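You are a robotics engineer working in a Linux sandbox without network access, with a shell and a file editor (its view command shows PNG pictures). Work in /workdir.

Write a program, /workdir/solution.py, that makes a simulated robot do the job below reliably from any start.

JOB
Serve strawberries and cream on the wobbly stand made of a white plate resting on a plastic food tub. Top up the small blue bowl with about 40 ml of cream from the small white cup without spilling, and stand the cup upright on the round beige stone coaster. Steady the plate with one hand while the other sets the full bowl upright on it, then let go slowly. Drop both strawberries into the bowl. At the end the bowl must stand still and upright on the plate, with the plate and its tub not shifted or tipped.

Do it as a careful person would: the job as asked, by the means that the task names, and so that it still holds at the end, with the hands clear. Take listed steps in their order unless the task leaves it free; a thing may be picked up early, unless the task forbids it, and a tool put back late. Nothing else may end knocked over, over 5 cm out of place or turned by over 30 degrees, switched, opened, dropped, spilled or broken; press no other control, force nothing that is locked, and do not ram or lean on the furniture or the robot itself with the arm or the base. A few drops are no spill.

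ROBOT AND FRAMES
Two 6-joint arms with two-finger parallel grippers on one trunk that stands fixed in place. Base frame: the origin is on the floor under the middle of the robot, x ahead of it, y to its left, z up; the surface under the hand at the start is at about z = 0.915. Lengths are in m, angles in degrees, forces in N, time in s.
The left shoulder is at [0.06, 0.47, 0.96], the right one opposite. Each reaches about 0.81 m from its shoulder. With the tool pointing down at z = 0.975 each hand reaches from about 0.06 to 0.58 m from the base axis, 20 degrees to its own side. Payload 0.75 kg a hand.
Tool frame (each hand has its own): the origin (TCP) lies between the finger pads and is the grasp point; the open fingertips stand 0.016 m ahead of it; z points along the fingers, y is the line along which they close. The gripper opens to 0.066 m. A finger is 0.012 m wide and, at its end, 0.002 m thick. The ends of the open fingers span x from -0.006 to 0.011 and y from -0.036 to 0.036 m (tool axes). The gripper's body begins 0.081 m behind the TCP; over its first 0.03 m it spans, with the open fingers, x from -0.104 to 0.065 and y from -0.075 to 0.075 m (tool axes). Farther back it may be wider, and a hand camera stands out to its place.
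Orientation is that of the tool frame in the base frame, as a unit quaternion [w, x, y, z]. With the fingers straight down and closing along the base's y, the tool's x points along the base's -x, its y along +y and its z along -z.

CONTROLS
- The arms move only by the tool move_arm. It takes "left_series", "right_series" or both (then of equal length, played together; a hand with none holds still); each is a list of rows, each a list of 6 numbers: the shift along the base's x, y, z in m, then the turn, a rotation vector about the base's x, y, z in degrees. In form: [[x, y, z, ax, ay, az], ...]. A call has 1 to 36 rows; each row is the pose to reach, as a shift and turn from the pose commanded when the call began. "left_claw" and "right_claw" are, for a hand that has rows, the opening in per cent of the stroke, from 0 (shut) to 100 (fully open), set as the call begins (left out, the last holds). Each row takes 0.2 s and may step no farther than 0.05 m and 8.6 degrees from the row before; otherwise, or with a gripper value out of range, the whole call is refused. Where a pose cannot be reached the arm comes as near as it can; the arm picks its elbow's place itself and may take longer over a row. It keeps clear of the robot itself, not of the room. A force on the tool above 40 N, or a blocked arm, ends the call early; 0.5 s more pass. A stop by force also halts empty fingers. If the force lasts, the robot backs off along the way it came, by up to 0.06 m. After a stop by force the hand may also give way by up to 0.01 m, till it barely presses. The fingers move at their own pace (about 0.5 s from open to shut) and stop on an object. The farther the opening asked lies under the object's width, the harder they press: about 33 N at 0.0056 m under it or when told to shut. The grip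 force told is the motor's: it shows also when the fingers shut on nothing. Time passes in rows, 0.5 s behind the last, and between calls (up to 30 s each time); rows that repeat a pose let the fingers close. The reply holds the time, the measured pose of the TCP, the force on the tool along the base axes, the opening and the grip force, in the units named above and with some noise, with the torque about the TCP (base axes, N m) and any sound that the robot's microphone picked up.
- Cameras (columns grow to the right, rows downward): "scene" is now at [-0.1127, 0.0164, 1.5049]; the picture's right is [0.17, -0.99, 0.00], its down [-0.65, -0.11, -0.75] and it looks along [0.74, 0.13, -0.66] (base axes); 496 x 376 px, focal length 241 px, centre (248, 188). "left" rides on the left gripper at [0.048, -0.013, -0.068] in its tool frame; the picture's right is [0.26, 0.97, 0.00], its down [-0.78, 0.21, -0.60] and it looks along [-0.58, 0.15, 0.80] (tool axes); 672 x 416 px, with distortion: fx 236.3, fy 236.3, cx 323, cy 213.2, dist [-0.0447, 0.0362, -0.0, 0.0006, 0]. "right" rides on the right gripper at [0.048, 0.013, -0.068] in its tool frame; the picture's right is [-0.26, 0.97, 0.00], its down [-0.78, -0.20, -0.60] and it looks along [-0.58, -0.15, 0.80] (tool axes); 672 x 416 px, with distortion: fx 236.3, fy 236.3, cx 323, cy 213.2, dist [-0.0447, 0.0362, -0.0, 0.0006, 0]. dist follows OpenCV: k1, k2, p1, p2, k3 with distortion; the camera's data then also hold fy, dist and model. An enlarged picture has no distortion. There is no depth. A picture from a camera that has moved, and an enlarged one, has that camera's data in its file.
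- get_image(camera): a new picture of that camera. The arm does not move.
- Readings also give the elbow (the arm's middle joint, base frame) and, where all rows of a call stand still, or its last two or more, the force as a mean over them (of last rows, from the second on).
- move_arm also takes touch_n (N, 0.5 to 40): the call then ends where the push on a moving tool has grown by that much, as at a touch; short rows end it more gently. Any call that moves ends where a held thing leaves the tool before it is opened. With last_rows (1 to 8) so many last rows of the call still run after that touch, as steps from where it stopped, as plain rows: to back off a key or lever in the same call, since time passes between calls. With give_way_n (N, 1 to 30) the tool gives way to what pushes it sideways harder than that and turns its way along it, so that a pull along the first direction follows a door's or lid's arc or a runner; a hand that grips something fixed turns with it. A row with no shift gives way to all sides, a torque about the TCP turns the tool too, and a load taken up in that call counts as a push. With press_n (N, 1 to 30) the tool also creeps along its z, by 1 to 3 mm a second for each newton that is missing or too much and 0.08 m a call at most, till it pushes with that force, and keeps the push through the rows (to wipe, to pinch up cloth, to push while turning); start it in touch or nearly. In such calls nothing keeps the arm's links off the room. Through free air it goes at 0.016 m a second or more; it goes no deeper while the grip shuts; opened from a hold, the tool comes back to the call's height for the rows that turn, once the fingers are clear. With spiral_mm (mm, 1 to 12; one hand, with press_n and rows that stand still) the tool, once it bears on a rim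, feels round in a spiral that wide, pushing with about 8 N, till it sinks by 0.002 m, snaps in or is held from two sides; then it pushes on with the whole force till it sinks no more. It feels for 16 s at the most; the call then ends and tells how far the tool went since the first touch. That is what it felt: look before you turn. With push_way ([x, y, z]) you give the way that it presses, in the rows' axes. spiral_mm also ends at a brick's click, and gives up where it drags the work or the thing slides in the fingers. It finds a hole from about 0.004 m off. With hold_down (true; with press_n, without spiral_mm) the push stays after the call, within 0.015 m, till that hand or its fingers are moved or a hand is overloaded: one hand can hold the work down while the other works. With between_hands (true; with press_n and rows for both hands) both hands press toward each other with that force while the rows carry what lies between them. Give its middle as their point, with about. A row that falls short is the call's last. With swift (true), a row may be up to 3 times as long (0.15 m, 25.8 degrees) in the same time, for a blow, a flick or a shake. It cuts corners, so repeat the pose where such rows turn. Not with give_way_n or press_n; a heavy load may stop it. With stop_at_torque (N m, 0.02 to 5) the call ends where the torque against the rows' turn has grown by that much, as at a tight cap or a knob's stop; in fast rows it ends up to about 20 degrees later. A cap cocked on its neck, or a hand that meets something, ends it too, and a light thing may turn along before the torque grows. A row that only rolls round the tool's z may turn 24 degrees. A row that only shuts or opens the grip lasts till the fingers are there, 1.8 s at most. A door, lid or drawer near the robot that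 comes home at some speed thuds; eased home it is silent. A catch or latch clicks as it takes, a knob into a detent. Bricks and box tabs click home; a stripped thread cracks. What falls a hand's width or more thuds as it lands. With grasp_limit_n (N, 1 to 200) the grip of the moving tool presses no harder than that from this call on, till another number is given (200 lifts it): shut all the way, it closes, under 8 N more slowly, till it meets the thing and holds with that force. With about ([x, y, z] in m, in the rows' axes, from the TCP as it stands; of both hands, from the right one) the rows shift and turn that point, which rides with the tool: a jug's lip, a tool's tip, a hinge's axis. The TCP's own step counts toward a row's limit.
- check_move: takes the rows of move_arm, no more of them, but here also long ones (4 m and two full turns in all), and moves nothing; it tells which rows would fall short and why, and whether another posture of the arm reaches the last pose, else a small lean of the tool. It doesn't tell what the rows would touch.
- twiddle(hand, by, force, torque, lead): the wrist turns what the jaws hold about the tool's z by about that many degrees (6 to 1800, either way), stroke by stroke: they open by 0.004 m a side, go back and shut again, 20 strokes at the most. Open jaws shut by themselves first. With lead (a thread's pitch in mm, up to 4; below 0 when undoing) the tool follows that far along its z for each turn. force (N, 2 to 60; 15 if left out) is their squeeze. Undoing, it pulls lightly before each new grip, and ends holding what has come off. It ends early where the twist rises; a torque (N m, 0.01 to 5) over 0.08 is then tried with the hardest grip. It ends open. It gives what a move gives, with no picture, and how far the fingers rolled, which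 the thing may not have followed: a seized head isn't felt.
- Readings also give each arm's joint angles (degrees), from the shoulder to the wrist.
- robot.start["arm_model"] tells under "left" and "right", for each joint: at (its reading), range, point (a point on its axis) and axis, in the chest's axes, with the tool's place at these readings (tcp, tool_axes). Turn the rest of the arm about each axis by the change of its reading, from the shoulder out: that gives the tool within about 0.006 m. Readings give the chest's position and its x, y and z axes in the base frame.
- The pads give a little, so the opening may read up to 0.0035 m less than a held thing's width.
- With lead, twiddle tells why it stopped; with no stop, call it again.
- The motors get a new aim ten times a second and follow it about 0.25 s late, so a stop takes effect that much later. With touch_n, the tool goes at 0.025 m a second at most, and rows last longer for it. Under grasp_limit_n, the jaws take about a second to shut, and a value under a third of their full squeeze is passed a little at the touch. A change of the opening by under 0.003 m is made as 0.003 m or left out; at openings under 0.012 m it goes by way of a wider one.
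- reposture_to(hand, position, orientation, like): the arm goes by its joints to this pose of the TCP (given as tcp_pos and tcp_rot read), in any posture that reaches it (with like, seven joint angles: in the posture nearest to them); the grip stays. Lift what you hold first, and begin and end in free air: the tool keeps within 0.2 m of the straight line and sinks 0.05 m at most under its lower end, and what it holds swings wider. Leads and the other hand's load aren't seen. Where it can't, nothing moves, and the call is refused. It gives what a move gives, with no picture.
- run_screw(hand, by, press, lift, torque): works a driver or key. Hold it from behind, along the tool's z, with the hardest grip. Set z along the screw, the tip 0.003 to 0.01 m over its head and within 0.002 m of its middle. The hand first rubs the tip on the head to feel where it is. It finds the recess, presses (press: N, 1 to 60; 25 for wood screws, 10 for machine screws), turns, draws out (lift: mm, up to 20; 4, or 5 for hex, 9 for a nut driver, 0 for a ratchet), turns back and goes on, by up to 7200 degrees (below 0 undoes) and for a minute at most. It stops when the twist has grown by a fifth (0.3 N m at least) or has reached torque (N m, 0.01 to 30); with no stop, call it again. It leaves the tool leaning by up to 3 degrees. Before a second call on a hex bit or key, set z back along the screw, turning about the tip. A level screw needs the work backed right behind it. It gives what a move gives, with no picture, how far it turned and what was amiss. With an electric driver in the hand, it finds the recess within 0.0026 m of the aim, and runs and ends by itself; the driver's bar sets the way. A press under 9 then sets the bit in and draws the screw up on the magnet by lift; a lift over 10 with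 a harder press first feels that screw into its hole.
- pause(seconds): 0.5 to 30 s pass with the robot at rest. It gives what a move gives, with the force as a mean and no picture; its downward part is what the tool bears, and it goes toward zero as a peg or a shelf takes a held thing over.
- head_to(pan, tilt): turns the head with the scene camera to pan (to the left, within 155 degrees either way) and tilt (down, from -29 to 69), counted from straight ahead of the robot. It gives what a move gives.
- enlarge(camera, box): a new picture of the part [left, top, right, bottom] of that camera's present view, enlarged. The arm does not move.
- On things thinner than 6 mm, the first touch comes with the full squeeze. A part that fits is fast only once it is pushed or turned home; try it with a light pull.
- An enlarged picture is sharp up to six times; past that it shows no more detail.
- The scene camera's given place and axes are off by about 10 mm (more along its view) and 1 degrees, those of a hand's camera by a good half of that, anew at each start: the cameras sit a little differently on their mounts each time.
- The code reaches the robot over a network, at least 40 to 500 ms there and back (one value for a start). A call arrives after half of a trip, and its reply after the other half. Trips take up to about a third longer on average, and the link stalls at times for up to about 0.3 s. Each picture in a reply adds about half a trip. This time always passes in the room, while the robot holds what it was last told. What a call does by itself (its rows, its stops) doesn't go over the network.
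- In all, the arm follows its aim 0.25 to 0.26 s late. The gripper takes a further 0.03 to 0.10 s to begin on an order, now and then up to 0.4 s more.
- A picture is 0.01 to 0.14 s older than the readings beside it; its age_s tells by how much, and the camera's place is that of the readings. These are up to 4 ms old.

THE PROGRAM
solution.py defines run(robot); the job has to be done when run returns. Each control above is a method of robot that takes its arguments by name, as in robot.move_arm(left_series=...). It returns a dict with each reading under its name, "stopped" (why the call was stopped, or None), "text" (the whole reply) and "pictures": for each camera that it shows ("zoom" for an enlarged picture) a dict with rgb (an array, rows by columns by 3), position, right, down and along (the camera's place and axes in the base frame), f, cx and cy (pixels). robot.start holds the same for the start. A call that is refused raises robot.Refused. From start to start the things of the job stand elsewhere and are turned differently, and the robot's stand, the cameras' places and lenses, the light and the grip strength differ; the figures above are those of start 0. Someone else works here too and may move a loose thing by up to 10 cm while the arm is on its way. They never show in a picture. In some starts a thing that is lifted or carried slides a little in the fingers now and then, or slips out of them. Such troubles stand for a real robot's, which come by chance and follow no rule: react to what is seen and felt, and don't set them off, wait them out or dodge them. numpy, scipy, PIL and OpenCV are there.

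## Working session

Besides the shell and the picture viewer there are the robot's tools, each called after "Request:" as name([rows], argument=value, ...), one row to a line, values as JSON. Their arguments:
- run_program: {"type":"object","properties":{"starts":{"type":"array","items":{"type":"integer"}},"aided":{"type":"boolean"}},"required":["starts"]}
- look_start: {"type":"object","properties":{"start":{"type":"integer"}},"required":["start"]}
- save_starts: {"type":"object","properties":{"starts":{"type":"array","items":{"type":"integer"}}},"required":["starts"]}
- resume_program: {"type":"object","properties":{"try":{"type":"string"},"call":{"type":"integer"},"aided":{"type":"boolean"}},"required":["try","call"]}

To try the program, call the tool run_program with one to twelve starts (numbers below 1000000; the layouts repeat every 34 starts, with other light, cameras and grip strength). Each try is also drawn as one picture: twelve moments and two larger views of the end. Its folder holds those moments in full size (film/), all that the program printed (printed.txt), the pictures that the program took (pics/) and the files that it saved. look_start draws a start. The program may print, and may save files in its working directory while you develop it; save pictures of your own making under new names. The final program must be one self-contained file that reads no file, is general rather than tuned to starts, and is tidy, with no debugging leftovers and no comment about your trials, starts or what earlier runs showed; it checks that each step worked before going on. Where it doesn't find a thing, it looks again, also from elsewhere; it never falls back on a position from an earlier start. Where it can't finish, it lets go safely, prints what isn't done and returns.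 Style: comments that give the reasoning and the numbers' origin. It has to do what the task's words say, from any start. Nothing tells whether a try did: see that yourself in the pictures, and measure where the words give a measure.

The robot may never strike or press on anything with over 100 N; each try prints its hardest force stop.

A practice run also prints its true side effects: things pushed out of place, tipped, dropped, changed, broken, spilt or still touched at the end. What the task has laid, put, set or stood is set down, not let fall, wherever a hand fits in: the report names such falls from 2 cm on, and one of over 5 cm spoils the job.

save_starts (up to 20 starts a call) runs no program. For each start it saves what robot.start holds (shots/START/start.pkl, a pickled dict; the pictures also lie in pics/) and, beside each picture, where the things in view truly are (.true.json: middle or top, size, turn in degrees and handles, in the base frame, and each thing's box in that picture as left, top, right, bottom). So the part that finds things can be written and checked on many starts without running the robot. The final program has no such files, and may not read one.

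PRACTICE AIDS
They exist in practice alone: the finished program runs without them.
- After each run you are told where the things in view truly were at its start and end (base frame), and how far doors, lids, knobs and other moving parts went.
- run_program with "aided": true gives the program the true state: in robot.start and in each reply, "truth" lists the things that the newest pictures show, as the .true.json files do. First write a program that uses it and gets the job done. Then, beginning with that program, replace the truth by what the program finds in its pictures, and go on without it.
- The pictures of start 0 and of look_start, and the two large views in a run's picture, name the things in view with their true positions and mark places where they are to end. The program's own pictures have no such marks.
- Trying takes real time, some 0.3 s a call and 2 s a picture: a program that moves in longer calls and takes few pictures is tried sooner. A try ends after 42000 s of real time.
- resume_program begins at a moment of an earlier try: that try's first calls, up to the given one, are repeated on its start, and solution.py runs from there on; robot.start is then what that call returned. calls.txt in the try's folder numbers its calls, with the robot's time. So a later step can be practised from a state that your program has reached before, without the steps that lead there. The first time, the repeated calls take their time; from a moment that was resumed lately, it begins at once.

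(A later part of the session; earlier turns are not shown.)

Request:
run_program(starts=[67,115,128,116,175,186,107,179,140,144,102,119], aided=true)

```text
start 67: the program ran to its end; ended at 929 s after 683 calls; force stops 0; side effects: none; picture: runs/030_start67/film.png
truly, at the start (base frame, m): toothpick cup middle [0.608, -0.373, 0.94], turned -32.0 degrees; meal bowl middle [0.413, -0.18, 0.945], turned 74.0 degrees; sandstone coaster middle [0.57, -0.17, 0.918], turned 90.0 degrees; side plate middle [0.41, -0.04, 0.988], turned 90.0 degrees; hulled strawberry middle [0.37, 0.32, 0.933], turned 90.0 degrees; hulled strawberry middle [0.4, 0.2, 0.933], turned 90.0 degrees; television middle [0.41, -0.635, 1.093], turned 90.0 degrees; television plug middle [0.305, -0.724, 0.994], turned -180.0 degrees; bread roll middle [0.448, 0.53, 0.962]; television cord middle [0.336, -0.592, 0.933]; coupon book middle [0.455, 0.565, 0.937], turned 74.0 degrees; crossword book middle [0.45, 0.535, 0.921], turned 78.0 degrees; soda maker middle [0.472, -1.04, 1.12], turned 90.0 degrees
truly, at the end (base frame, m): toothpick cup middle [0.572, -0.169, 0.947], turned 80.0 degrees; meal bowl middle [0.411, -0.038, 1.013], turned 103.0 degrees; sandstone coaster middle [0.57, -0.17, 0.918], turned 90.0 degrees; side plate middle [0.41, -0.039, 0.988], turned 90.0 degrees; hulled strawberry middle [0.429, -0.047, 1.017], turned 32.0 degrees; hulled strawberry middle [0.398, -0.027, 1.017], turned 76.0 degrees; television middle [0.41, -0.635, 1.093], turned 90.0 degrees; television cord middle [0.336, -0.592, 0.933]; television plug middle [0.305, -0.724, 0.994], turned -180.0 degrees; bread roll middle [0.448, 0.53, 0.962]; coupon book middle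 [0.455, 0.565, 0.937], turned 74.0 degrees; crossword book middle [0.45, 0.535, 0.921], turned 78.0 degrees
truly, parts that move: television power button slides from 0 (shut) to 2 (open) mm: -0 at the start, -0 to -0 on the way, -0 at the end; island linen top drawer slides from 0 (shut) to 400 (open) mm: 0 at the start, 0 to 0 on the way, 0 at the end; island pan drawer slides from 0 (shut) to 400 (open) mm: 0 at the start, 0 to 0 on the way, 0 at the end
Trouble: the cream's level in the cup does not show.
Trouble: the cup is nowhere to be seen.
Trouble: the cup has slid in the fingers.
Poured 42 ml of cream.
Trouble: the right arm stopped: stopped in row 8 (right hand): the held thing left the tool; the commanded pose is now the measured one.
The strawberries and cream are served.

start 115: the program ran to its end; ended at 410 s after 233 calls; force stops 0; side effects: none; picture: runs/030_start115/film.png
truly, at the start (base frame, m): toothpick cup middle [0.611, -0.333, 0.94], turned 11.0 degrees; meal bowl middle [0.419, -0.321, 0.945], turned 130.0 degrees; sandstone coaster middle [0.67, -0.22, 0.918], turned 90.0 degrees; side plate middle [0.51, -0.09, 0.988], turned 90.0 degrees; hulled strawberry middle [0.47, 0.27, 0.933], turned 90.0 degrees; hulled strawberry middle [0.5, 0.15, 0.933], turned 90.0 degrees; television plug middle [0.405, -0.774, 0.994], turned -180.0 degrees; television middle [0.51, -0.685, 1.093], turned 90.0 degrees; bread roll middle [0.548, 0.48, 0.962]; television cord middle [0.436, -0.642, 0.933]; coupon book middle [0.555, 0.515, 0.937], turned 74.0 degrees; crossword book middle [0.55, 0.485, 0.921], turned 78.0 degrees
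truly, at the end (base frame, m): toothpick cup middle [0.672, -0.221, 0.947], turned 88.0 degrees; meal bowl middle [0.513, -0.084, 1.013], turned 169.0 degrees; sandstone coaster middle [0.67, -0.22, 0.918], turned 90.0 degrees; side plate middle [0.511, -0.09, 0.988], turned 90.0 degrees; hulled strawberry middle [0.497, -0.078, 1.017], turned 72.0 degrees; hulled strawberry middle [0.527, -0.099, 1.011], turned 28.0 degrees; television cord middle [0.436, -0.642, 0.933]; television middle [0.51, -0.685, 1.093], turned 90.0 degrees; bread roll middle [0.548, 0.48, 0.962]; coupon book middle [0.555, 0.515, 0.937], turned 74.0 degrees; crossword book middle [0.55, 0.485, 0.921], turned 78.0 degrees
truly, parts that move: television power button slides from 0 (shut) to 2 (open) mm: -0 at the start, -0 to -0 on the way, -0 at the end; island linen top drawer slides from 0 (shut) to 400 (open) mm: 0 at the start, 0 to 0 on the way, 0 at the end; island pan drawer slides from 0 (shut) to 400 (open) mm: 0 at the start, 0 to 0 on the way, 0 at the end
Poured 40 ml of cream.
The strawberries and cream are served.

start 128: the program ran to its end; ended at 409 s after 213 calls; force stops 0; side effects: none; picture: runs/030_start128/film.png
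truly, at the start (base frame, m): toothpick cup middle [0.665, -0.286, 0.94], turned 2.0 degrees; meal bowl middle [0.426, -0.243, 0.945], turned -137.0 degrees; sandstone coaster middle [0.62, -0.17, 0.918], turned 90.0 degrees; side plate middle [0.46, -0.04, 0.988], turned 90.0 degrees; hulled strawberry middle [0.42, 0.32, 0.933], turned 90.0 degrees; hulled strawberry middle [0.45, 0.2, 0.933], turned 90.0 degrees; television plug middle [0.355, -0.723, 0.994], turned -180.0 degrees; television middle [0.458, -0.635, 1.093], turned 90.0 degrees; bread roll middle [0.498, 0.53, 0.962]; television cord middle [0.385, -0.592, 0.933]; coupon book middle [0.505, 0.565, 0.937], turned 74.0 degrees; crossword book middle [0.5, 0.535, 0.921], turned 78.0 degrees; soda maker middle [0.523, -1.04, 1.12], turned 90.0 degrees
truly, at the end (base frame, m): toothpick cup middle [0.625, -0.169, 0.947], turned 46.0 degrees; meal bowl middle [0.461, -0.038, 1.013], turned -115.0 degrees; sandstone coaster middle [0.62, -0.17, 0.918], turned 90.0 degrees; side plate middle [0.459, -0.04, 0.988], turned 90.0 degrees; hulled strawberry middle [0.464, -0.056, 1.017], turned 46.0 degrees; hulled strawberry middle [0.451, -0.022, 1.017], turned 77.0 degrees; television middle [0.458, -0.635, 1.093], turned 90.0 degrees; television cord middle [0.385, -0.592, 0.933]; television plug middle [0.355, -0.723, 0.994], turned -180.0 degrees; bread roll middle [0.498, 0.53, 0.962]; coupon book middle [0.505, 0.565, 0.937], turned 74.0 degrees; crossword book middle [0.5, 0.535, 0.921], turned 78.0 degrees
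truly, parts that move: television power button slides from 0 (shut) to 2 (open) mm: -0 at the start, -0 to -0 on the way, -0 at the end; island linen top drawer slides from 0 (shut) to 400 (open) mm: 0 at the start, 0 to 0 on the way, 0 at the end; remote power button slides from 0 (shut) to 2 (open) mm: -0 at the start, -0 to -0 on the way, -0 at the end; island pan drawer slides from 0 (shut) to 400 (open) mm: 0 at the start, 0 to 0 on the way, 0 at the end
Poured 41 ml of cream.
The strawberries and cream are served.

start 116: the program ran to its end; ended at 622 s after 461 calls; force stops 0; side effects: none; picture: runs/030_start116/film.png
truly, at the start (base frame, m): toothpick cup middle [0.598, -0.3, 0.94], turned 40.0 degrees; meal bowl middle [0.415, -0.278, 0.945], turned 177.0 degrees; sandstone coaster middle [0.57, -0.17, 0.918], turned 90.0 degrees; side plate middle [0.41, -0.04, 0.988], turned 90.0 degrees; hulled strawberry middle [0.37, 0.32, 0.933], turned 90.0 degrees; hulled strawberry middle [0.4, 0.2, 0.933], turned 90.0 degrees; bread roll middle [0.448, 0.53, 0.962]; lid middle [0.41, -0.04, 0.973], turned 90.0 degrees; coupon book middle [0.455, 0.565, 0.937], turned 74.0 degrees; food tub middle [0.41, -0.04, 0.945], turned 90.0 degrees; crossword book middle [0.45, 0.535, 0.921], turned 78.0 degrees
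truly, at the end (base frame, m): toothpick cup middle [0.577, -0.18, 0.947], turned 92.0 degrees; meal bowl middle [0.413, -0.035, 1.013], turned -107.0 degrees; sandstone coaster middle [0.57, -0.17, 0.918], turned 90.0 degrees; side plate middle [0.41, -0.038, 0.988], turned 90.0 degrees; hulled strawberry middle [0.396, -0.027, 1.016], turned 27.0 degrees; hulled strawberry middle [0.426, -0.043, 1.016], turned 49.0 degrees; television middle [0.41, -0.635, 1.093], turned 90.0 degrees; television cord middle [0.336, -0.592, 0.933]; television plug middle [0.305, -0.724, 0.994], turned -180.0 degrees; bread roll middle [0.448, 0.53, 0.962]; coupon book middle [0.455, 0.565, 0.937], turned 74.0 degrees; crossword book middle [0.45, 0.535, 0.921], turned 78.0 degrees
truly, parts that move: television power button slides from 0 (shut) to 2 (open) mm: -0 at the start, -0 to -0 on the way, -0 at the end; island linen top drawer slides from 0 (shut) to 400 (open) mm: 0 at the start, 0 to 0 on the way, 0 at the end; island pan drawer slides from 0 (shut) to 400 (open) mm: 0 at the start, 0 to 0 on the way, 0 at the end
Trouble: the cup has been moved.
Trouble: the cup has been moved.
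Poured 39 ml of cream.
The strawberries and cream are served.

start 175: the program ran to its end; ended at 539 s after 263 calls; force stops 0; side effects: none; picture: runs/030_start175/film.png
truly, at the start (base frame, m): toothpick cup middle [0.718, -0.394, 0.94], turned -7.0 degrees; meal bowl middle [0.547, -0.28, 0.945], turned 118.0 degrees; sandstone coaster middle [0.67, -0.22, 0.918], turned 90.0 degrees; side plate middle [0.51, -0.09, 0.988], turned 90.0 degrees; hulled strawberry middle [0.47, 0.27, 0.933], turned 90.0 degrees; hulled strawberry middle [0.5, 0.15, 0.933], turned 90.0 degrees; television plug middle [0.405, -0.774, 0.994], turned -180.0 degrees; television middle [0.51, -0.685, 1.093], turned 90.0 degrees; bread roll middle [0.548, 0.48, 0.962]; television cord middle [0.436, -0.642, 0.933]; coupon book middle [0.555, 0.515, 0.937], turned 74.0 degrees; crossword book middle [0.55, 0.485, 0.921], turned 78.0 degrees
truly, at the end (base frame, m): toothpick cup middle [0.675, -0.22, 0.947], turned 51.0 degrees; meal bowl middle [0.511, -0.087, 1.013], turned 148.0 degrees; sandstone coaster middle [0.67, -0.22, 0.918], turned 90.0 degrees; side plate middle [0.509, -0.089, 0.988], turned 90.0 degrees; hulled strawberry middle [0.497, -0.077, 1.017], turned 61.0 degrees; hulled strawberry middle [0.524, -0.096, 1.012], turned 14.0 degrees; television cord middle [0.436, -0.642, 0.933]; television middle [0.51, -0.685, 1.093], turned 90.0 degrees; bread roll middle [0.548, 0.48, 0.962]; coupon book middle [0.555, 0.515, 0.937], turned 74.0 degrees; crossword book middle [0.55, 0.485, 0.921], turned 78.0 degrees
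truly, parts that move: television power button slides from 0 (shut) to 2 (open) mm: -0 at the start, -0 to -0 on the way, -0 at the end; island linen top drawer slides from 0 (shut) to 400 (open) mm: 0 at the start, 0 to 0 on the way, 0 at the end; island pan drawer slides from 0 (shut) to 400 (open) mm: 0 at the start, 0 to 0 on the way, 0 at the end
Poured 42 ml of cream.
The strawberries and cream are served.

start 186: the program ran to its end; ended at 434 s after 218 calls; force stops 0; side effects: none; picture: runs/030_start186/film.png
truly, at the start (base frame, m): toothpick cup middle [0.581, -0.221, 0.94], turned 24.0 degrees; meal bowl middle [0.302, -0.12, 0.945], turned 88.0 degrees; sandstone coaster middle [0.57, -0.12, 0.918], turned 90.0 degrees; side plate middle [0.41, 0.01, 0.988], turned 90.0 degrees; hulled strawberry middle [0.37, 0.37, 0.933], turned 90.0 degrees; hulled strawberry middle [0.4, 0.25, 0.933], turned 90.0 degrees; television power button middle [0.41, -0.294, 1.005], slid to -0.0 (shut 0.0, open 0.002); food tub middle [0.41, 0.01, 0.945], turned 90.0 degrees; wrapped straw middle [0.57, 0.19, 0.918], turned 82.0 degrees
truly, at the end (base frame, m): toothpick cup middle [0.571, -0.12, 0.947], turned 78.0 degrees; meal bowl middle [0.41, 0.015, 1.013], turned 88.0 degrees; sandstone coaster middle [0.57, -0.12, 0.918], turned 90.0 degrees; side plate middle [0.41, 0.011, 0.988], turned 90.0 degrees; hulled strawberry middle [0.399, 0.03, 1.016], turned 70.0 degrees; hulled strawberry middle [0.431, 0.012, 1.016], turned 101.0 degrees; television middle [0.41, -0.585, 1.093], turned 90.0 degrees; television plug middle [0.305, -0.674, 0.994], turned -180.0 degrees; television cord middle [0.336, -0.542, 0.933];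 bread roll middle [0.448, 0.58, 0.962]; television power button middle [0.41, -0.294, 1.005], slid to -0.0 (shut 0.0, open 0.002); crossword book middle [0.45, 0.585, 0.921], turned 78.0 degrees; coupon book middle [0.455, 0.615, 0.937], turned 74.0 degrees
truly, parts that move: television power button slides from 0 (shut) to 2 (open) mm: -0 at the start, -0 to -0 on the way, -0 at the end; island linen top drawer slides from 0 (shut) to 400 (open) mm: 0 at the start, 0 to 0 on the way, 0 at the end; island pan drawer slides from 0 (shut) to 400 (open) mm: 0 at the start, 0 to 0 on the way, 0 at the end
Poured 38 ml of cream.
The strawberries and cream are served.

start 107: the program ran to its end; ended at 630 s after 340 calls; force stops 0; side effects: spilled 6 ml or g; something was spilt; picture: runs/030_start107/film.png
truly, at the start (base frame, m): toothpick cup middle [0.718, -0.394, 0.94], turned -7.0 degrees; meal bowl middle [0.547, -0.28, 0.945], turned 118.0 degrees; sandstone coaster middle [0.67, -0.22, 0.918], turned 90.0 degrees; side plate middle [0.51, -0.09, 0.988], turned 90.0 degrees; hulled strawberry middle [0.47, 0.27, 0.933], turned 90.0 degrees; hulled strawberry middle [0.5, 0.15, 0.933], turned 90.0 degrees; television plug middle [0.405, -0.774, 0.994], turned -180.0 degrees; television middle [0.513, -0.692, 1.093], turned 89.0 degrees; bread roll middle [0.548, 0.48, 0.962]; television cord middle [0.437, -0.644, 0.933]; coupon book middle [0.555, 0.515, 0.937], turned 74.0 degrees; crossword book middle [0.55, 0.485, 0.921], turned 78.0 degrees
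truly, at the end (base frame, m): toothpick cup middle [0.672, -0.219, 0.947], turned 53.0 degrees; meal bowl middle [0.512, -0.086, 1.013], turned 108.0 degrees; sandstone coaster middle [0.67, -0.22, 0.918], turned 90.0 degrees; side plate middle [0.51, -0.089, 0.988], turned 90.0 degrees; hulled strawberry middle [0.492, -0.091, 1.015], turned 32.0 degrees; hulled strawberry middle [0.527, -0.099, 1.01], turned 52.0 degrees; television cord middle [0.437, -0.644, 0.933]; television middle [0.513, -0.692, 1.093], turned 89.0 degrees; bread roll middle [0.548, 0.48, 0.962]; coupon book middle [0.555, 0.515, 0.937], turned 74.0 degrees; crossword book middle [0.55, 0.485, 0.921], turned 78.0 degrees
truly, parts that move: television power button slides from 0 (shut) to 2 (open) mm: -0 at the start, -0 to -0 on the way, -0 at the end; island linen top drawer slides from 0 (shut) to 400 (open) mm: 0 at the start, 0 to 0 on the way, 0 at the end; island pan drawer slides from 0 (shut) to 400 (open) mm: 0 at the start, 0 to 0 on the way, 0 at the end
Poured 39 ml of cream.
Trouble: the right arm stopped: stopped in row 10 (right hand): the held thing left the tool; the commanded pose is now the measured one.
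The strawberries and cream are served.

start 179: the program ran to its end; ended at 426 s after 227 calls; force stops 0; side effects: none; picture: runs/030_start179/film.png
truly, at the start (base frame, m): toothpick cup middle [0.6, -0.34, 0.94], turned -22.0 degrees; meal bowl middle [0.42, -0.296, 0.945], turned 103.0 degrees; sandstone coaster middle [0.67, -0.22, 0.918], turned 90.0 degrees; side plate middle [0.51, -0.09, 0.988], turned 90.0 degrees; hulled strawberry middle [0.47, 0.27, 0.933], turned 90.0 degrees; hulled strawberry middle [0.5, 0.15, 0.933], turned 90.0 degrees; lid middle [0.51, -0.09, 0.973], turned 90.0 degrees; bread roll middle [0.548, 0.48, 0.962]; food tub middle [0.51, -0.09, 0.945], turned 90.0 degrees; coupon book middle [0.555, 0.515, 0.937], turned 74.0 degrees; crossword book middle [0.55, 0.485, 0.921], turned 78.0 degrees
truly, at the end (base frame, m): toothpick cup middle [0.672, -0.221, 0.947], turned 60.0 degrees; meal bowl middle [0.51, -0.088, 1.013], turned 126.0 degrees; sandstone coaster middle [0.67, -0.22, 0.918], turned 90.0 degrees; side plate middle [0.509, -0.089, 0.988], turned 90.0 degrees; hulled strawberry middle [0.494, -0.096, 1.017], turned 36.0 degrees; hulled strawberry middle [0.52, -0.077, 1.017], turned 54.0 degrees; television cord middle [0.436, -0.642, 0.933]; television middle [0.51, -0.685, 1.093], turned 90.0 degrees; bread roll middle [0.548, 0.48, 0.962]; coupon book middle [0.555, 0.515, 0.937], turned 74.0 degrees; crossword book middle [0.55, 0.485, 0.921], turned 78.0 degrees
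truly, parts that move: television power button slides from 0 (shut) to 2 (open) mm: -0 at the start, -0 to -0 on the way, -0 at the end; island linen top drawer slides from 0 (shut) to 400 (open) mm: 0 at the start, 0 to 0 on the way, 0 at the end; island pan drawer slides from 0 (shut) to 400 (open) mm: 0 at the start, 0 to 0 on the way, 0 at the end
Poured 41 ml of cream.
The strawberries and cream are served.

start 140: the program ran to its end; ended at 141 s after 82 calls; force stops 0; side effects: toothpick cup is still touched; picture: runs/030_start140/film.png
truly, at the start (base frame, m): toothpick cup middle [0.66, -0.402, 0.94], turned -15.0 degrees; meal bowl middle [0.499, -0.292, 0.945], turned -80.0 degrees; sandstone coaster middle [0.67, -0.22, 0.918], turned 90.0 degrees; side plate middle [0.51, -0.09, 0.988], turned 90.0 degrees; hulled strawberry middle [0.47, 0.27, 0.933], turned 90.0 degrees; hulled strawberry middle [0.5, 0.15, 0.933], turned 90.0 degrees; television plug middle [0.405, -0.773, 0.994], turned -180.0 degrees; television middle [0.51, -0.685, 1.093], turned 90.0 degrees; bread roll middle [0.548, 0.48, 0.962]; television cord middle [0.436, -0.641, 0.933]; coupon book middle [0.555, 0.515, 0.937], turned 74.0 degrees; crossword book middle [0.55, 0.485, 0.921], turned 78.0 degrees
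truly, at the end (base frame, m): toothpick cup middle [0.584, -0.221, 1.151], turned 52.0 degrees; meal bowl middle [0.499, -0.292, 0.945], turned -80.0 degrees; sandstone coaster middle [0.67, -0.22, 0.918], turned 90.0 degrees; side plate middle [0.51, -0.09, 0.988], turned 90.0 degrees; hulled strawberry middle [0.47, 0.27, 0.933], turned 90.0 degrees; hulled strawberry middle [0.5, 0.15, 0.933], turned 90.0 degrees; food tub middle [0.51, -0.09, 0.945], turned 90.0 degrees; bread roll middle [0.548, 0.48, 0.962]; wrapped straw middle [0.67, 0.09, 0.918], turned 82.0 degrees; coupon book middle [0.555, 0.515, 0.937], turned 74.0 degrees; back scratcher middle [0.785, -0.483, 0.94], turned 91.0 degrees; crossword book middle [0.55, 0.485, 0.921], turned 78.0 degrees
truly, parts that move: television power button slides from 0 (shut) to 2 (open) mm: -0 at the start, -0 to -0 on the way, -0 at the end; island linen top drawer slides from 0 (shut) to 400 (open) mm: 0 at the start, 0 to 0 on the way, 0 at the end; remote power button slides from 0 (shut) to 2 (open) mm: -0 at the start, -0 to -0 on the way, -0 at the end
Poured 39 ml of cream.
Trouble: the right camera does not show the coaster where it was.
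~~^^^^^^^^^
  File "solution.py", line 2137, in _step
    if n in ('make_room_to_pour', 'pour', 'stand_cup', 'serve_bowl', 'take_bowl', 'add_berry', 'inspect', 'top_up_bowl'): _keep(s, n)
                                                                                                                          ~~~~~^^^^^^
  File "solution.py", line 2134, in _keep
    pickle.dump(st, open(f"state_c{_S['calls']}_{name}.pkl", 'wb'))
    ~~~~~~~~~~~^^^^^^^^^^^^^^^^^^^^^^^^^^^^^^^^^^^^^^^^^^^^^^^^^^^^
_pickle.PicklingError: Can't pickle <class '<run_path>.Item'>: import of module '<run_path>' failed

start 144: the program ran to its end; ended at 364 s after 213 calls; force stops 0; side effects: none; picture: runs/030_start144/film.png
truly, at the start (base frame, m): toothpick cup middle [0.589, -0.407, 0.94], turned 42.0 degrees; meal bowl middle [0.435, -0.265, 0.945], turned 142.0 degrees; sandstone coaster middle [0.57, -0.22, 0.918], turned 90.0 degrees; side plate middle [0.41, -0.09, 0.988], turned 90.0 degrees; hulled strawberry middle [0.37, 0.27, 0.933], turned 90.0 degrees; hulled strawberry middle [0.4, 0.15, 0.933], turned 90.0 degrees; television plug middle [0.305, -0.773, 0.994], turned -180.0 degrees; television middle [0.411, -0.685, 1.093], turned 90.0 degrees; bread roll middle [0.448, 0.48, 0.962]; television cord middle [0.336, -0.641, 0.933]; coupon book middle [0.455, 0.515, 0.937], turned 74.0 degrees; crossword book middle [0.45, 0.485, 0.921], turned 78.0 degrees
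truly, at the end (base frame, m): toothpick cup middle [0.583, -0.219, 0.947], turned 110.0 degrees; meal bowl middle [0.412, -0.088, 1.013], turned 150.0 degrees; sandstone coaster middle [0.57, -0.22, 0.918], turned 90.0 degrees; side plate middle [0.41, -0.089, 0.988], turned 90.0 degrees; hulled strawberry middle [0.421, -0.107, 1.017], turned 4.0 degrees; hulled strawberry middle [0.415, -0.071, 1.017], turned 45.0 degrees; television middle [0.411, -0.685, 1.093], turned 90.0 degrees; television cord middle [0.336, -0.641, 0.933]; bread roll middle [0.448, 0.48, 0.962]; coupon book middle [0.455, 0.515, 0.937], turned 74.0 degrees; crossword book middle [0.45, 0.485, 0.921], turned 78.0 degrees
truly, parts that move: television power button slides from 0 (shut) to 2 (open) mm: -0 at the start, -0 to -0 on the way, -0 at the end; island linen top drawer slides from 0 (shut) to 400 (open) mm: 0 at the start, 0 to 0 on the way, 0 at the end; remote power button slides from 0 (shut) to 2 (open) mm: -0 at the start, -0 to -0 on the way, -0 at the end; island pan drawer slides from 0 (shut) to 400 (open) mm: 0 at the start, 0 to 0 on the way, 0 at the end
Poured 41 ml of cream.
The strawberries and cream are served.

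start 102: the program ran to its end; ended at 510 s after 286 calls; force stops 0; side effects: none; picture: runs/030_start102/film.png
truly, at the start (base frame, m): toothpick cup middle [0.597, -0.238, 0.94], turned 39.0 degrees; meal bowl middle [0.44, -0.226, 0.945], turned -167.0 degrees; sandstone coaster middle [0.57, -0.12, 0.918], turned 90.0 degrees; side plate middle [0.41, 0.01, 0.988], turned 90.0 degrees; hulled strawberry middle [0.37, 0.37, 0.933], turned 90.0 degrees; hulled strawberry middle [0.4, 0.25, 0.933], turned 90.0 degrees; television plug middle [0.305, -0.674, 0.994], turned -180.0 degrees; television middle [0.411, -0.585, 1.093], turned 90.0 degrees; bread roll middle [0.448, 0.58, 0.962]; television cord middle [0.336, -0.542, 0.933]; crossword book middle [0.45, 0.585, 0.921], turned 78.0 degrees; coupon book middle [0.455, 0.615, 0.937], turned 74.0 degrees; soda maker middle [0.472, -0.99, 1.12], turned 90.0 degrees
truly, at the end (base frame, m): toothpick cup middle [0.572, -0.119, 0.947], turned 97.0 degrees; meal bowl middle [0.413, 0.015, 1.013], turned -63.0 degrees; sandstone coaster middle [0.57, -0.12, 0.918], turned 90.0 degrees; side plate middle [0.411, 0.01, 0.988], turned 90.0 degrees; hulled strawberry middle [0.404, 0.028, 1.017], turned 82.0 degrees; hulled strawberry middle [0.425, 0.0, 1.011], turned -12.0 degrees; television middle [0.411, -0.585, 1.093], turned 90.0 degrees; television plug middle [0.305, -0.674, 0.994], turned -180.0 degrees; television cord middle [0.336, -0.542, 0.933]; bread roll middle [0.448, 0.58, 0.962]; crossword book middle [0.45, 0.585, 0.921], turned 78.0 degrees; coupon book middle [0.455, 0.615, 0.937], turned 74.0 degrees
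truly, parts that move: television power button slides from 0 (shut) to 2 (open) mm: -0 at the start, -0 to -0 on the way, -0 at the end; island linen top drawer slides from 0 (shut) to 400 (open) mm: 0 at the start, 0 to 0 on the way, 0 at the end; island pan drawer slides from 0 (shut) to 400 (open) mm: 0 at the start, 0 to 0 on the way, 0 at the end
Trouble: the cup has slid in the fingers.
Poured 41 ml of cream.
The strawberries and cream are served.

start 119: the program ran to its end; ended at 438 s after 237 calls; force stops 0; side effects: none; picture: runs/030_start119/film.png
truly, at the start (base frame, m): toothpick cup middle [0.628, -0.326, 0.94], turned 0.0 degrees; meal bowl middle [0.514, -0.252, 0.945], turned 36.0 degrees; sandstone coaster middle [0.67, -0.22, 0.918], turned 90.0 degrees; side plate middle [0.51, -0.09, 0.988], turned 90.0 degrees; hulled strawberry middle [0.47, 0.27, 0.933], turned 90.0 degrees; hulled strawberry middle [0.5, 0.15, 0.933], turned 90.0 degrees; lid middle [0.51, -0.09, 0.973], turned 90.0 degrees; bread roll middle [0.548, 0.48, 0.962]; television power button middle [0.51, -0.394, 1.005], slid to -0.0 (shut 0.0, open 0.002); food tub middle [0.51, -0.09, 0.945], turned 90.0 degrees; coupon book middle [0.555, 0.515, 0.937], turned 74.0 degrees; crossword book middle [0.55, 0.485, 0.921], turned 78.0 degrees
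truly, at the end (base frame, m): toothpick cup middle [0.673, -0.219, 0.947], turned 88.0 degrees; meal bowl middle [0.511, -0.087, 1.013], turned 58.0 degrees; sandstone coaster middle [0.67, -0.22, 0.918], turned 90.0 degrees; side plate middle [0.51, -0.089, 0.988], turned 90.0 degrees; hulled strawberry middle [0.498, -0.074, 1.017], turned 72.0 degrees; hulled strawberry middle [0.526, -0.092, 1.012], turned -4.0 degrees; television cord middle [0.436, -0.642, 0.933]; television middle [0.51, -0.685, 1.093], turned 90.0 degrees; television plug middle [0.405, -0.774, 0.994], turned -180.0 degrees; bread roll middle [0.548, 0.48, 0.962]; coupon book middle [0.555, 0.515, 0.937], turned 74.0 degrees; crossword book middle [0.55, 0.485, 0.921], turned 78.0 degrees
truly, parts that move: television power button slides from 0 (shut) to 2 (open) mm: -0 at the start, -0 to -0 on the way, -0 at the end; island linen top drawer slides from 0 (shut) to 400 (open) mm: 0 at the start, 0 to 0 on the way, 0 at the end; island pan drawer slides from 0 (shut) to 400 (open) mm: 0 at the start, 0 to 0 on the way, 0 at the end
Poured 41 ml of cream.
The strawberries and cream are served.
```

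```bash
cd /workdir && ls dev && wc -l dev/p*.py && cat dev/wrap.py && cat dev/build.sh
```

```text
b1.py
build.sh
c1.py
dbg.py
e1.pkl
e1.py
e2.py
e3.py
f1.py
f2.py
f3.py
f4.py
inject.py
kin0.py
l1.py
l10.out
l10.py
l11.py
l2.py
l3.py
l4.out
l4.pkl
l4.py
l5.py
l6.py
l7.py
l8.py
l9.py
lay.py
ld.py
loadcases.pkl
m1.py
m2.pkl
m2.py
m3.py
m4.py
m5.py
m6.py
old
p1_geom.py
p2_vision.py
p3_robot.py
p4_map.py
p5_job.py
sub.py
t1.py
t2.py
t3.py
t30.py
t31.py
t32.py
t33.py
t34.py
t35.py
t36.py
t37.py
t38.py
t4.py
t5.py
v1.py
v10.py
v2.py
v3.py
v4.py
v5.py
v6.py
v7.py
v8.py
v9.py
vis0.py
wrap.py
x_play.py
x_pour.py
x_pour2.py
xb.sh
   244 dev/p1_geom.py
   490 dev/p2_vision.py
   396 dev/p3_robot.py
   196 dev/p4_map.py
   751 dev/p5_job.py
  2077 total


# ======================= DEV ONLY =======================
import sys, time, pickle, traceback
np.set_printoptions(precision=1, suppress=True, linewidth=220)
_S = dict(n=0, t=0.0, truth={}, calls=0, t0=time.time())
_LOG = open('log.txt', 'w')
def log(*a):
    print(f"[{_S['t']:6.1f} c{_S['calls']}]", *a, file=_LOG, flush=True)
def _overlay(fit, label):
    v = fit.view_of(fit.mean); im = np.ascontiguousarray(v.rgb.copy()); m = v.covered > 0
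    im[m] = (im[m] * 0.7).astype(np.uint8) + np.uint8([0, 0, 60])
    c, p, px0, n = trace(fit.view_of(fit.prior), fit.model)
    for u in px0[::3]:
        if np.all(np.abs(u) < 5000): cv2.circle(im, tuple(int(round(x)) for x in u), 1, (255, 255, 0), -1)
    c, p, px, n = trace(v, fit.model)
    if len(p) and hasattr(fit, 'fine'):
        d, f = nearest_edges(v, c, px, n, fit.fine, fit.per_mm); good = (f > 0) & (np.abs(d) < .7 * fit.fine)
        for u, g in zip(px, good):
            if np.all(np.abs(u) < 5000): cv2.circle(im, tuple(int(round(x)) for x in u), 1, (0, 255, 0) if g else (255, 0, 255), -1)
    cv2.putText(im, f'{label} {fit.support:.2f} {fit.seen:.2f}', (5, im.shape[0] - 8), 0, .6, (255, 255, 0), 2)
    return im
_fit_init = Fit.__init__
def _fit(self, *a, **k):
    _fit_init(self, *a, **k)
    f = sys._getframe(1)
    while f.f_code.co_name in ('fit_standing', 'fit', 'measure', 'new'): f = f.f_back
    it = f.f_locals.get('item'); label = f.f_code.co_name + ('_' + it.name[:5] if it is not None else '')
    _S['n'] += 1
    cv2.imwrite(f"f{_S['n']:03d}_{label}.jpg", _overlay(self, label)[..., ::-1], [1, 88])
    x = self.mean - self.prior
    log(f"  f{_S['n']:03d} {label} sup {self.support:.2f} seen {self.seen:.2f} exp {self.expected:.2f} score {self.score:.2f}/{self.score_unmoved:.2f} chi {x @ self.prior_info @ x:.0f} d", x[:3] * 1000, np.degrees(x[3:]) if len(x) > 3 else '')
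Fit.__init__ = _fit
def _wrap(cls, name, after=None, before=None):
    old = getattr(cls, name)
    def new(self, *a, **k):
        if before: before(self, a)
        try:
            r = old(self, *a, **k)
        except Trouble as e:
            if not hasattr(e, 'told'): log('TROUBLE in', name, e); e.told = True
            raise
        except Exception as e:
            if not hasattr(e, 'told'): log('TROUBLE (error) in', name, traceback.format_exc()); e.told = True
            raise
        if after: after(self, a, r)
        return r
    setattr(cls, name, new)
def _ang(r): return np.degrees([bearing(r[:, Z]), -np.arcsin(np.clip(r[Z, Z], -1, 1))]).round()
def _keep(job, name):
    arms = [{k: v for k, v in vars(a).items() if k not in ('robot', 'stated', 'camera', 'load', 'landmark')} for a in job.arms]
    sc = job.scene; items = [sc.plate, sc.coaster, sc.bowl, sc.cup, *sc.berries]
    for d, a in zip(arms, job.arms):
        d['cams'] = [c and (c.eye, c.axes) for c in (a.stated, a.camera)]
        d['ld'] = a.load and (items.index(a.load.item), a.load.foot, a.load.rot)
    st = dict(arms=arms, feet=[(i.foot, i.sure) for i in items], tv=sc.television, head=job.head.error, job={k: getattr(job, k) for k in ('first_level', 'level', 'to_keep', 'poured', 'steadying')})
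    pickle.dump(st, open(f"state_c{_S['calls']}_{name}.pkl", 'wb'))
def _step(s, a, n):
    log('==', n, *[getattr(x, 'name', getattr(x, 'side', '')) for x in a], f"(real {time.time() - _S['t0']:.0f})")
    if n in ('make_room_to_pour', 'pour', 'stand_cup', 'serve_bowl', 'take_bowl', 'add_berry', 'inspect', 'top_up_bowl'): _keep(s, n)
for _n in [n for n, f in vars(Job).items() if callable(f) and not isinstance(f, staticmethod) and not n.startswith(('_', 'choose', 'rate', 'give_up', 'berry_grasps', 'look_into', 'cup_grasps', 'needs', 'glance', 'drops', 'free', 'clear', 'is_', 'missing', 'steepest', 'pick', 'travel', 'withdraw', 'find', 'attempt'))]:
    _wrap(Job, _n, before=lambda s, a, n=_n: _step(s, a, n))
_wrap(Job, 'pick', after=lambda s, a, r: log(f'    pick merit {a[0][r]:.2f}'))
_wrap(Job, 'look_into', after=lambda s, a, r: log('    look_into', a[0].name, r))
_wrap(Job, 'read_level', after=lambda s, a, r: log(f'    LEVEL {a[0].name} {r * 1000:.2f}'))
_wrap(Arm, 'line', after=lambda s, a, r: log(f'    line {s.side[0]} to', a[0] * 1000, _ang(a[1]), 'miss', (s.tcp - a[0]) * 1000, np.degrees(spin_between(a[1], s.rot))))
_wrap(Arm, 'travel', after=lambda s, a, r: log(f'    travel {s.side[0]} to', a[0] * 1000, _ang(a[1]), 'q', np.degrees(s.joints).round(), 'miss', (s.tcp - a[0]) * 1000, 'learnt', np.degrees(s.learnt[:, 1:3]).round(1).tolist()))
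_wrap(Arm, 'grip', after=lambda s, a, r: log(f'    grip {s.side[0]} {a[0]:.4f} ->', s.opening, _S['last'][s.side + '_grasp_force'], 'tcp', s.tcp * 1000))
_wrap(Scene, 'sight', after=lambda s, a, r: log(f'    {a[0].side[0]} error', a[0].error[:3] * 1000, np.degrees(a[0].error[3:]), 'tcp', a[0].tcp * 1000, _ang(a[0].rot)))
_wrap(Arm, 'check_load', after=lambda s, a, r: log('    load', s.opening, f'slid {s.load.slid * 1000:.1f} firm {s.load.firm}', s.load.foot * 1000, 'foot', s.load_pose()[0] * 1000, 'axis', np.degrees(s.load_pose()[1][:2, Z])))
def _near(foot, key):
    c = [np.array(v) for k, v in _S['truth'].items() if key in k[0]]
    return (foot - min(c, key=lambda p: apart(p, foot)))[:2] * 1000 if c and foot is not None else ''
_wrap(Scene, 'locate', after=lambda s, a, r: log('    located', a[0].name, a[0].sure, None if a[0].foot is None else a[0].foot * 1000, 'vs truth', _near(a[0].foot, a[0].name)))
_wrap(Scene, 'find_television', after=lambda s, a, r: log('    tv', None if s.television is None or s.plate.foot is None else (s.television - s.plate.foot)[:2] * 1000, 'head', s.head.error[:3] * 1000, np.degrees(s.head.error[3:])))
class _Robot:
    def __init__(self, robot):
        self._r = robot; self.start = robot.start; self.Refused = robot.Refused; self._note(robot.start)
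    def _note(self, r):
        _S['t'] = r.get('time', _S['t'])
        if 'left_grasp_force' in r: _S['last'] = r
        seen = {}
        for t in r.get('truth') or []:
            k = (t['name'], seen.get(t['name'], 0)); seen[t['name']] = k[1] + 1
            old = _S['truth'].get(k); _S['truth'][k] = t['centre']
            twin = 'strawberry' in k[0] and any('strawberry' in q[0] and q != k and np.abs(np.subtract(v, t['centre'])).max() < .0006 for q, v in _S.get('old', {}).items())
            if old is not None and k[0] != 'lid' and not twin and (np.abs(np.subtract(old, t['centre'])).max() > 0.0006 or _S.get(k) != t.get('tilt')): log('      truth', k[0], np.array(t['centre']) * 1000, 'tilt', t.get('tilt'))
            _S[k] = t.get('tilt')
            if 'strawberry' in k[0]: _S.setdefault('old', {})[k] = t['centre']
        for side in ('left', 'right'):
            f = np.linalg.norm(r.get(side + '_wrist_force', 0)); q = r.get(side + '_joint angles')
            if q and abs(f - _S.get(side, 0)) > 3 and f > 31: log(f'      force {side[0]} {f:.0f}', np.array(r[side + '_wrist_force']), 'q', np.array(q)[[1, 3, 5]])
            if q: _S[side] = f
        if r.get('stopped'): log('STOPPED', r['stopped'], [(r[s + '_gripper_width'], r[s + '_grasp_force']) for s in ('left', 'right')])
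        for line in r.get('text', '').split('\n'):
            if 'sound' in line.lower() or 'thud' in line.lower(): log('SOUND', line)
    def __getattr__(self, name):
        def call(*a, **k):
            try:
                r = getattr(self._r, name)(*a, **k)
            except self.Refused as e:
                _S['calls'] += 1; log('REFUSED', name, e); raise
            _S['calls'] += 1; self._note(r); return r
        return call
_run = run
def run(robot):
    try:
        _run(_Robot(robot))
    except Exception:
        log(traceback.format_exc()); print(traceback.format_exc()[-600:])
    log('real time', round(time.time() - _S['t0']), 'cpu', round(time.process_time()))
#!/bin/bash
# build.sh [final|inject]
cd /workdir/dev
if [ "$1" = final ]; then cat p[1-5]_*.py > ../solution.py; elif [ "$1" = inject ]; then cat p[1-5]_*.py wrap.py inject.py > ../solution.py; else cat p[1-5]_*.py wrap.py > ../solution.py; fi
python3 -m py_compile ../solution.py && wc -l ../solution.py; rm -rf ../__pycache__
```

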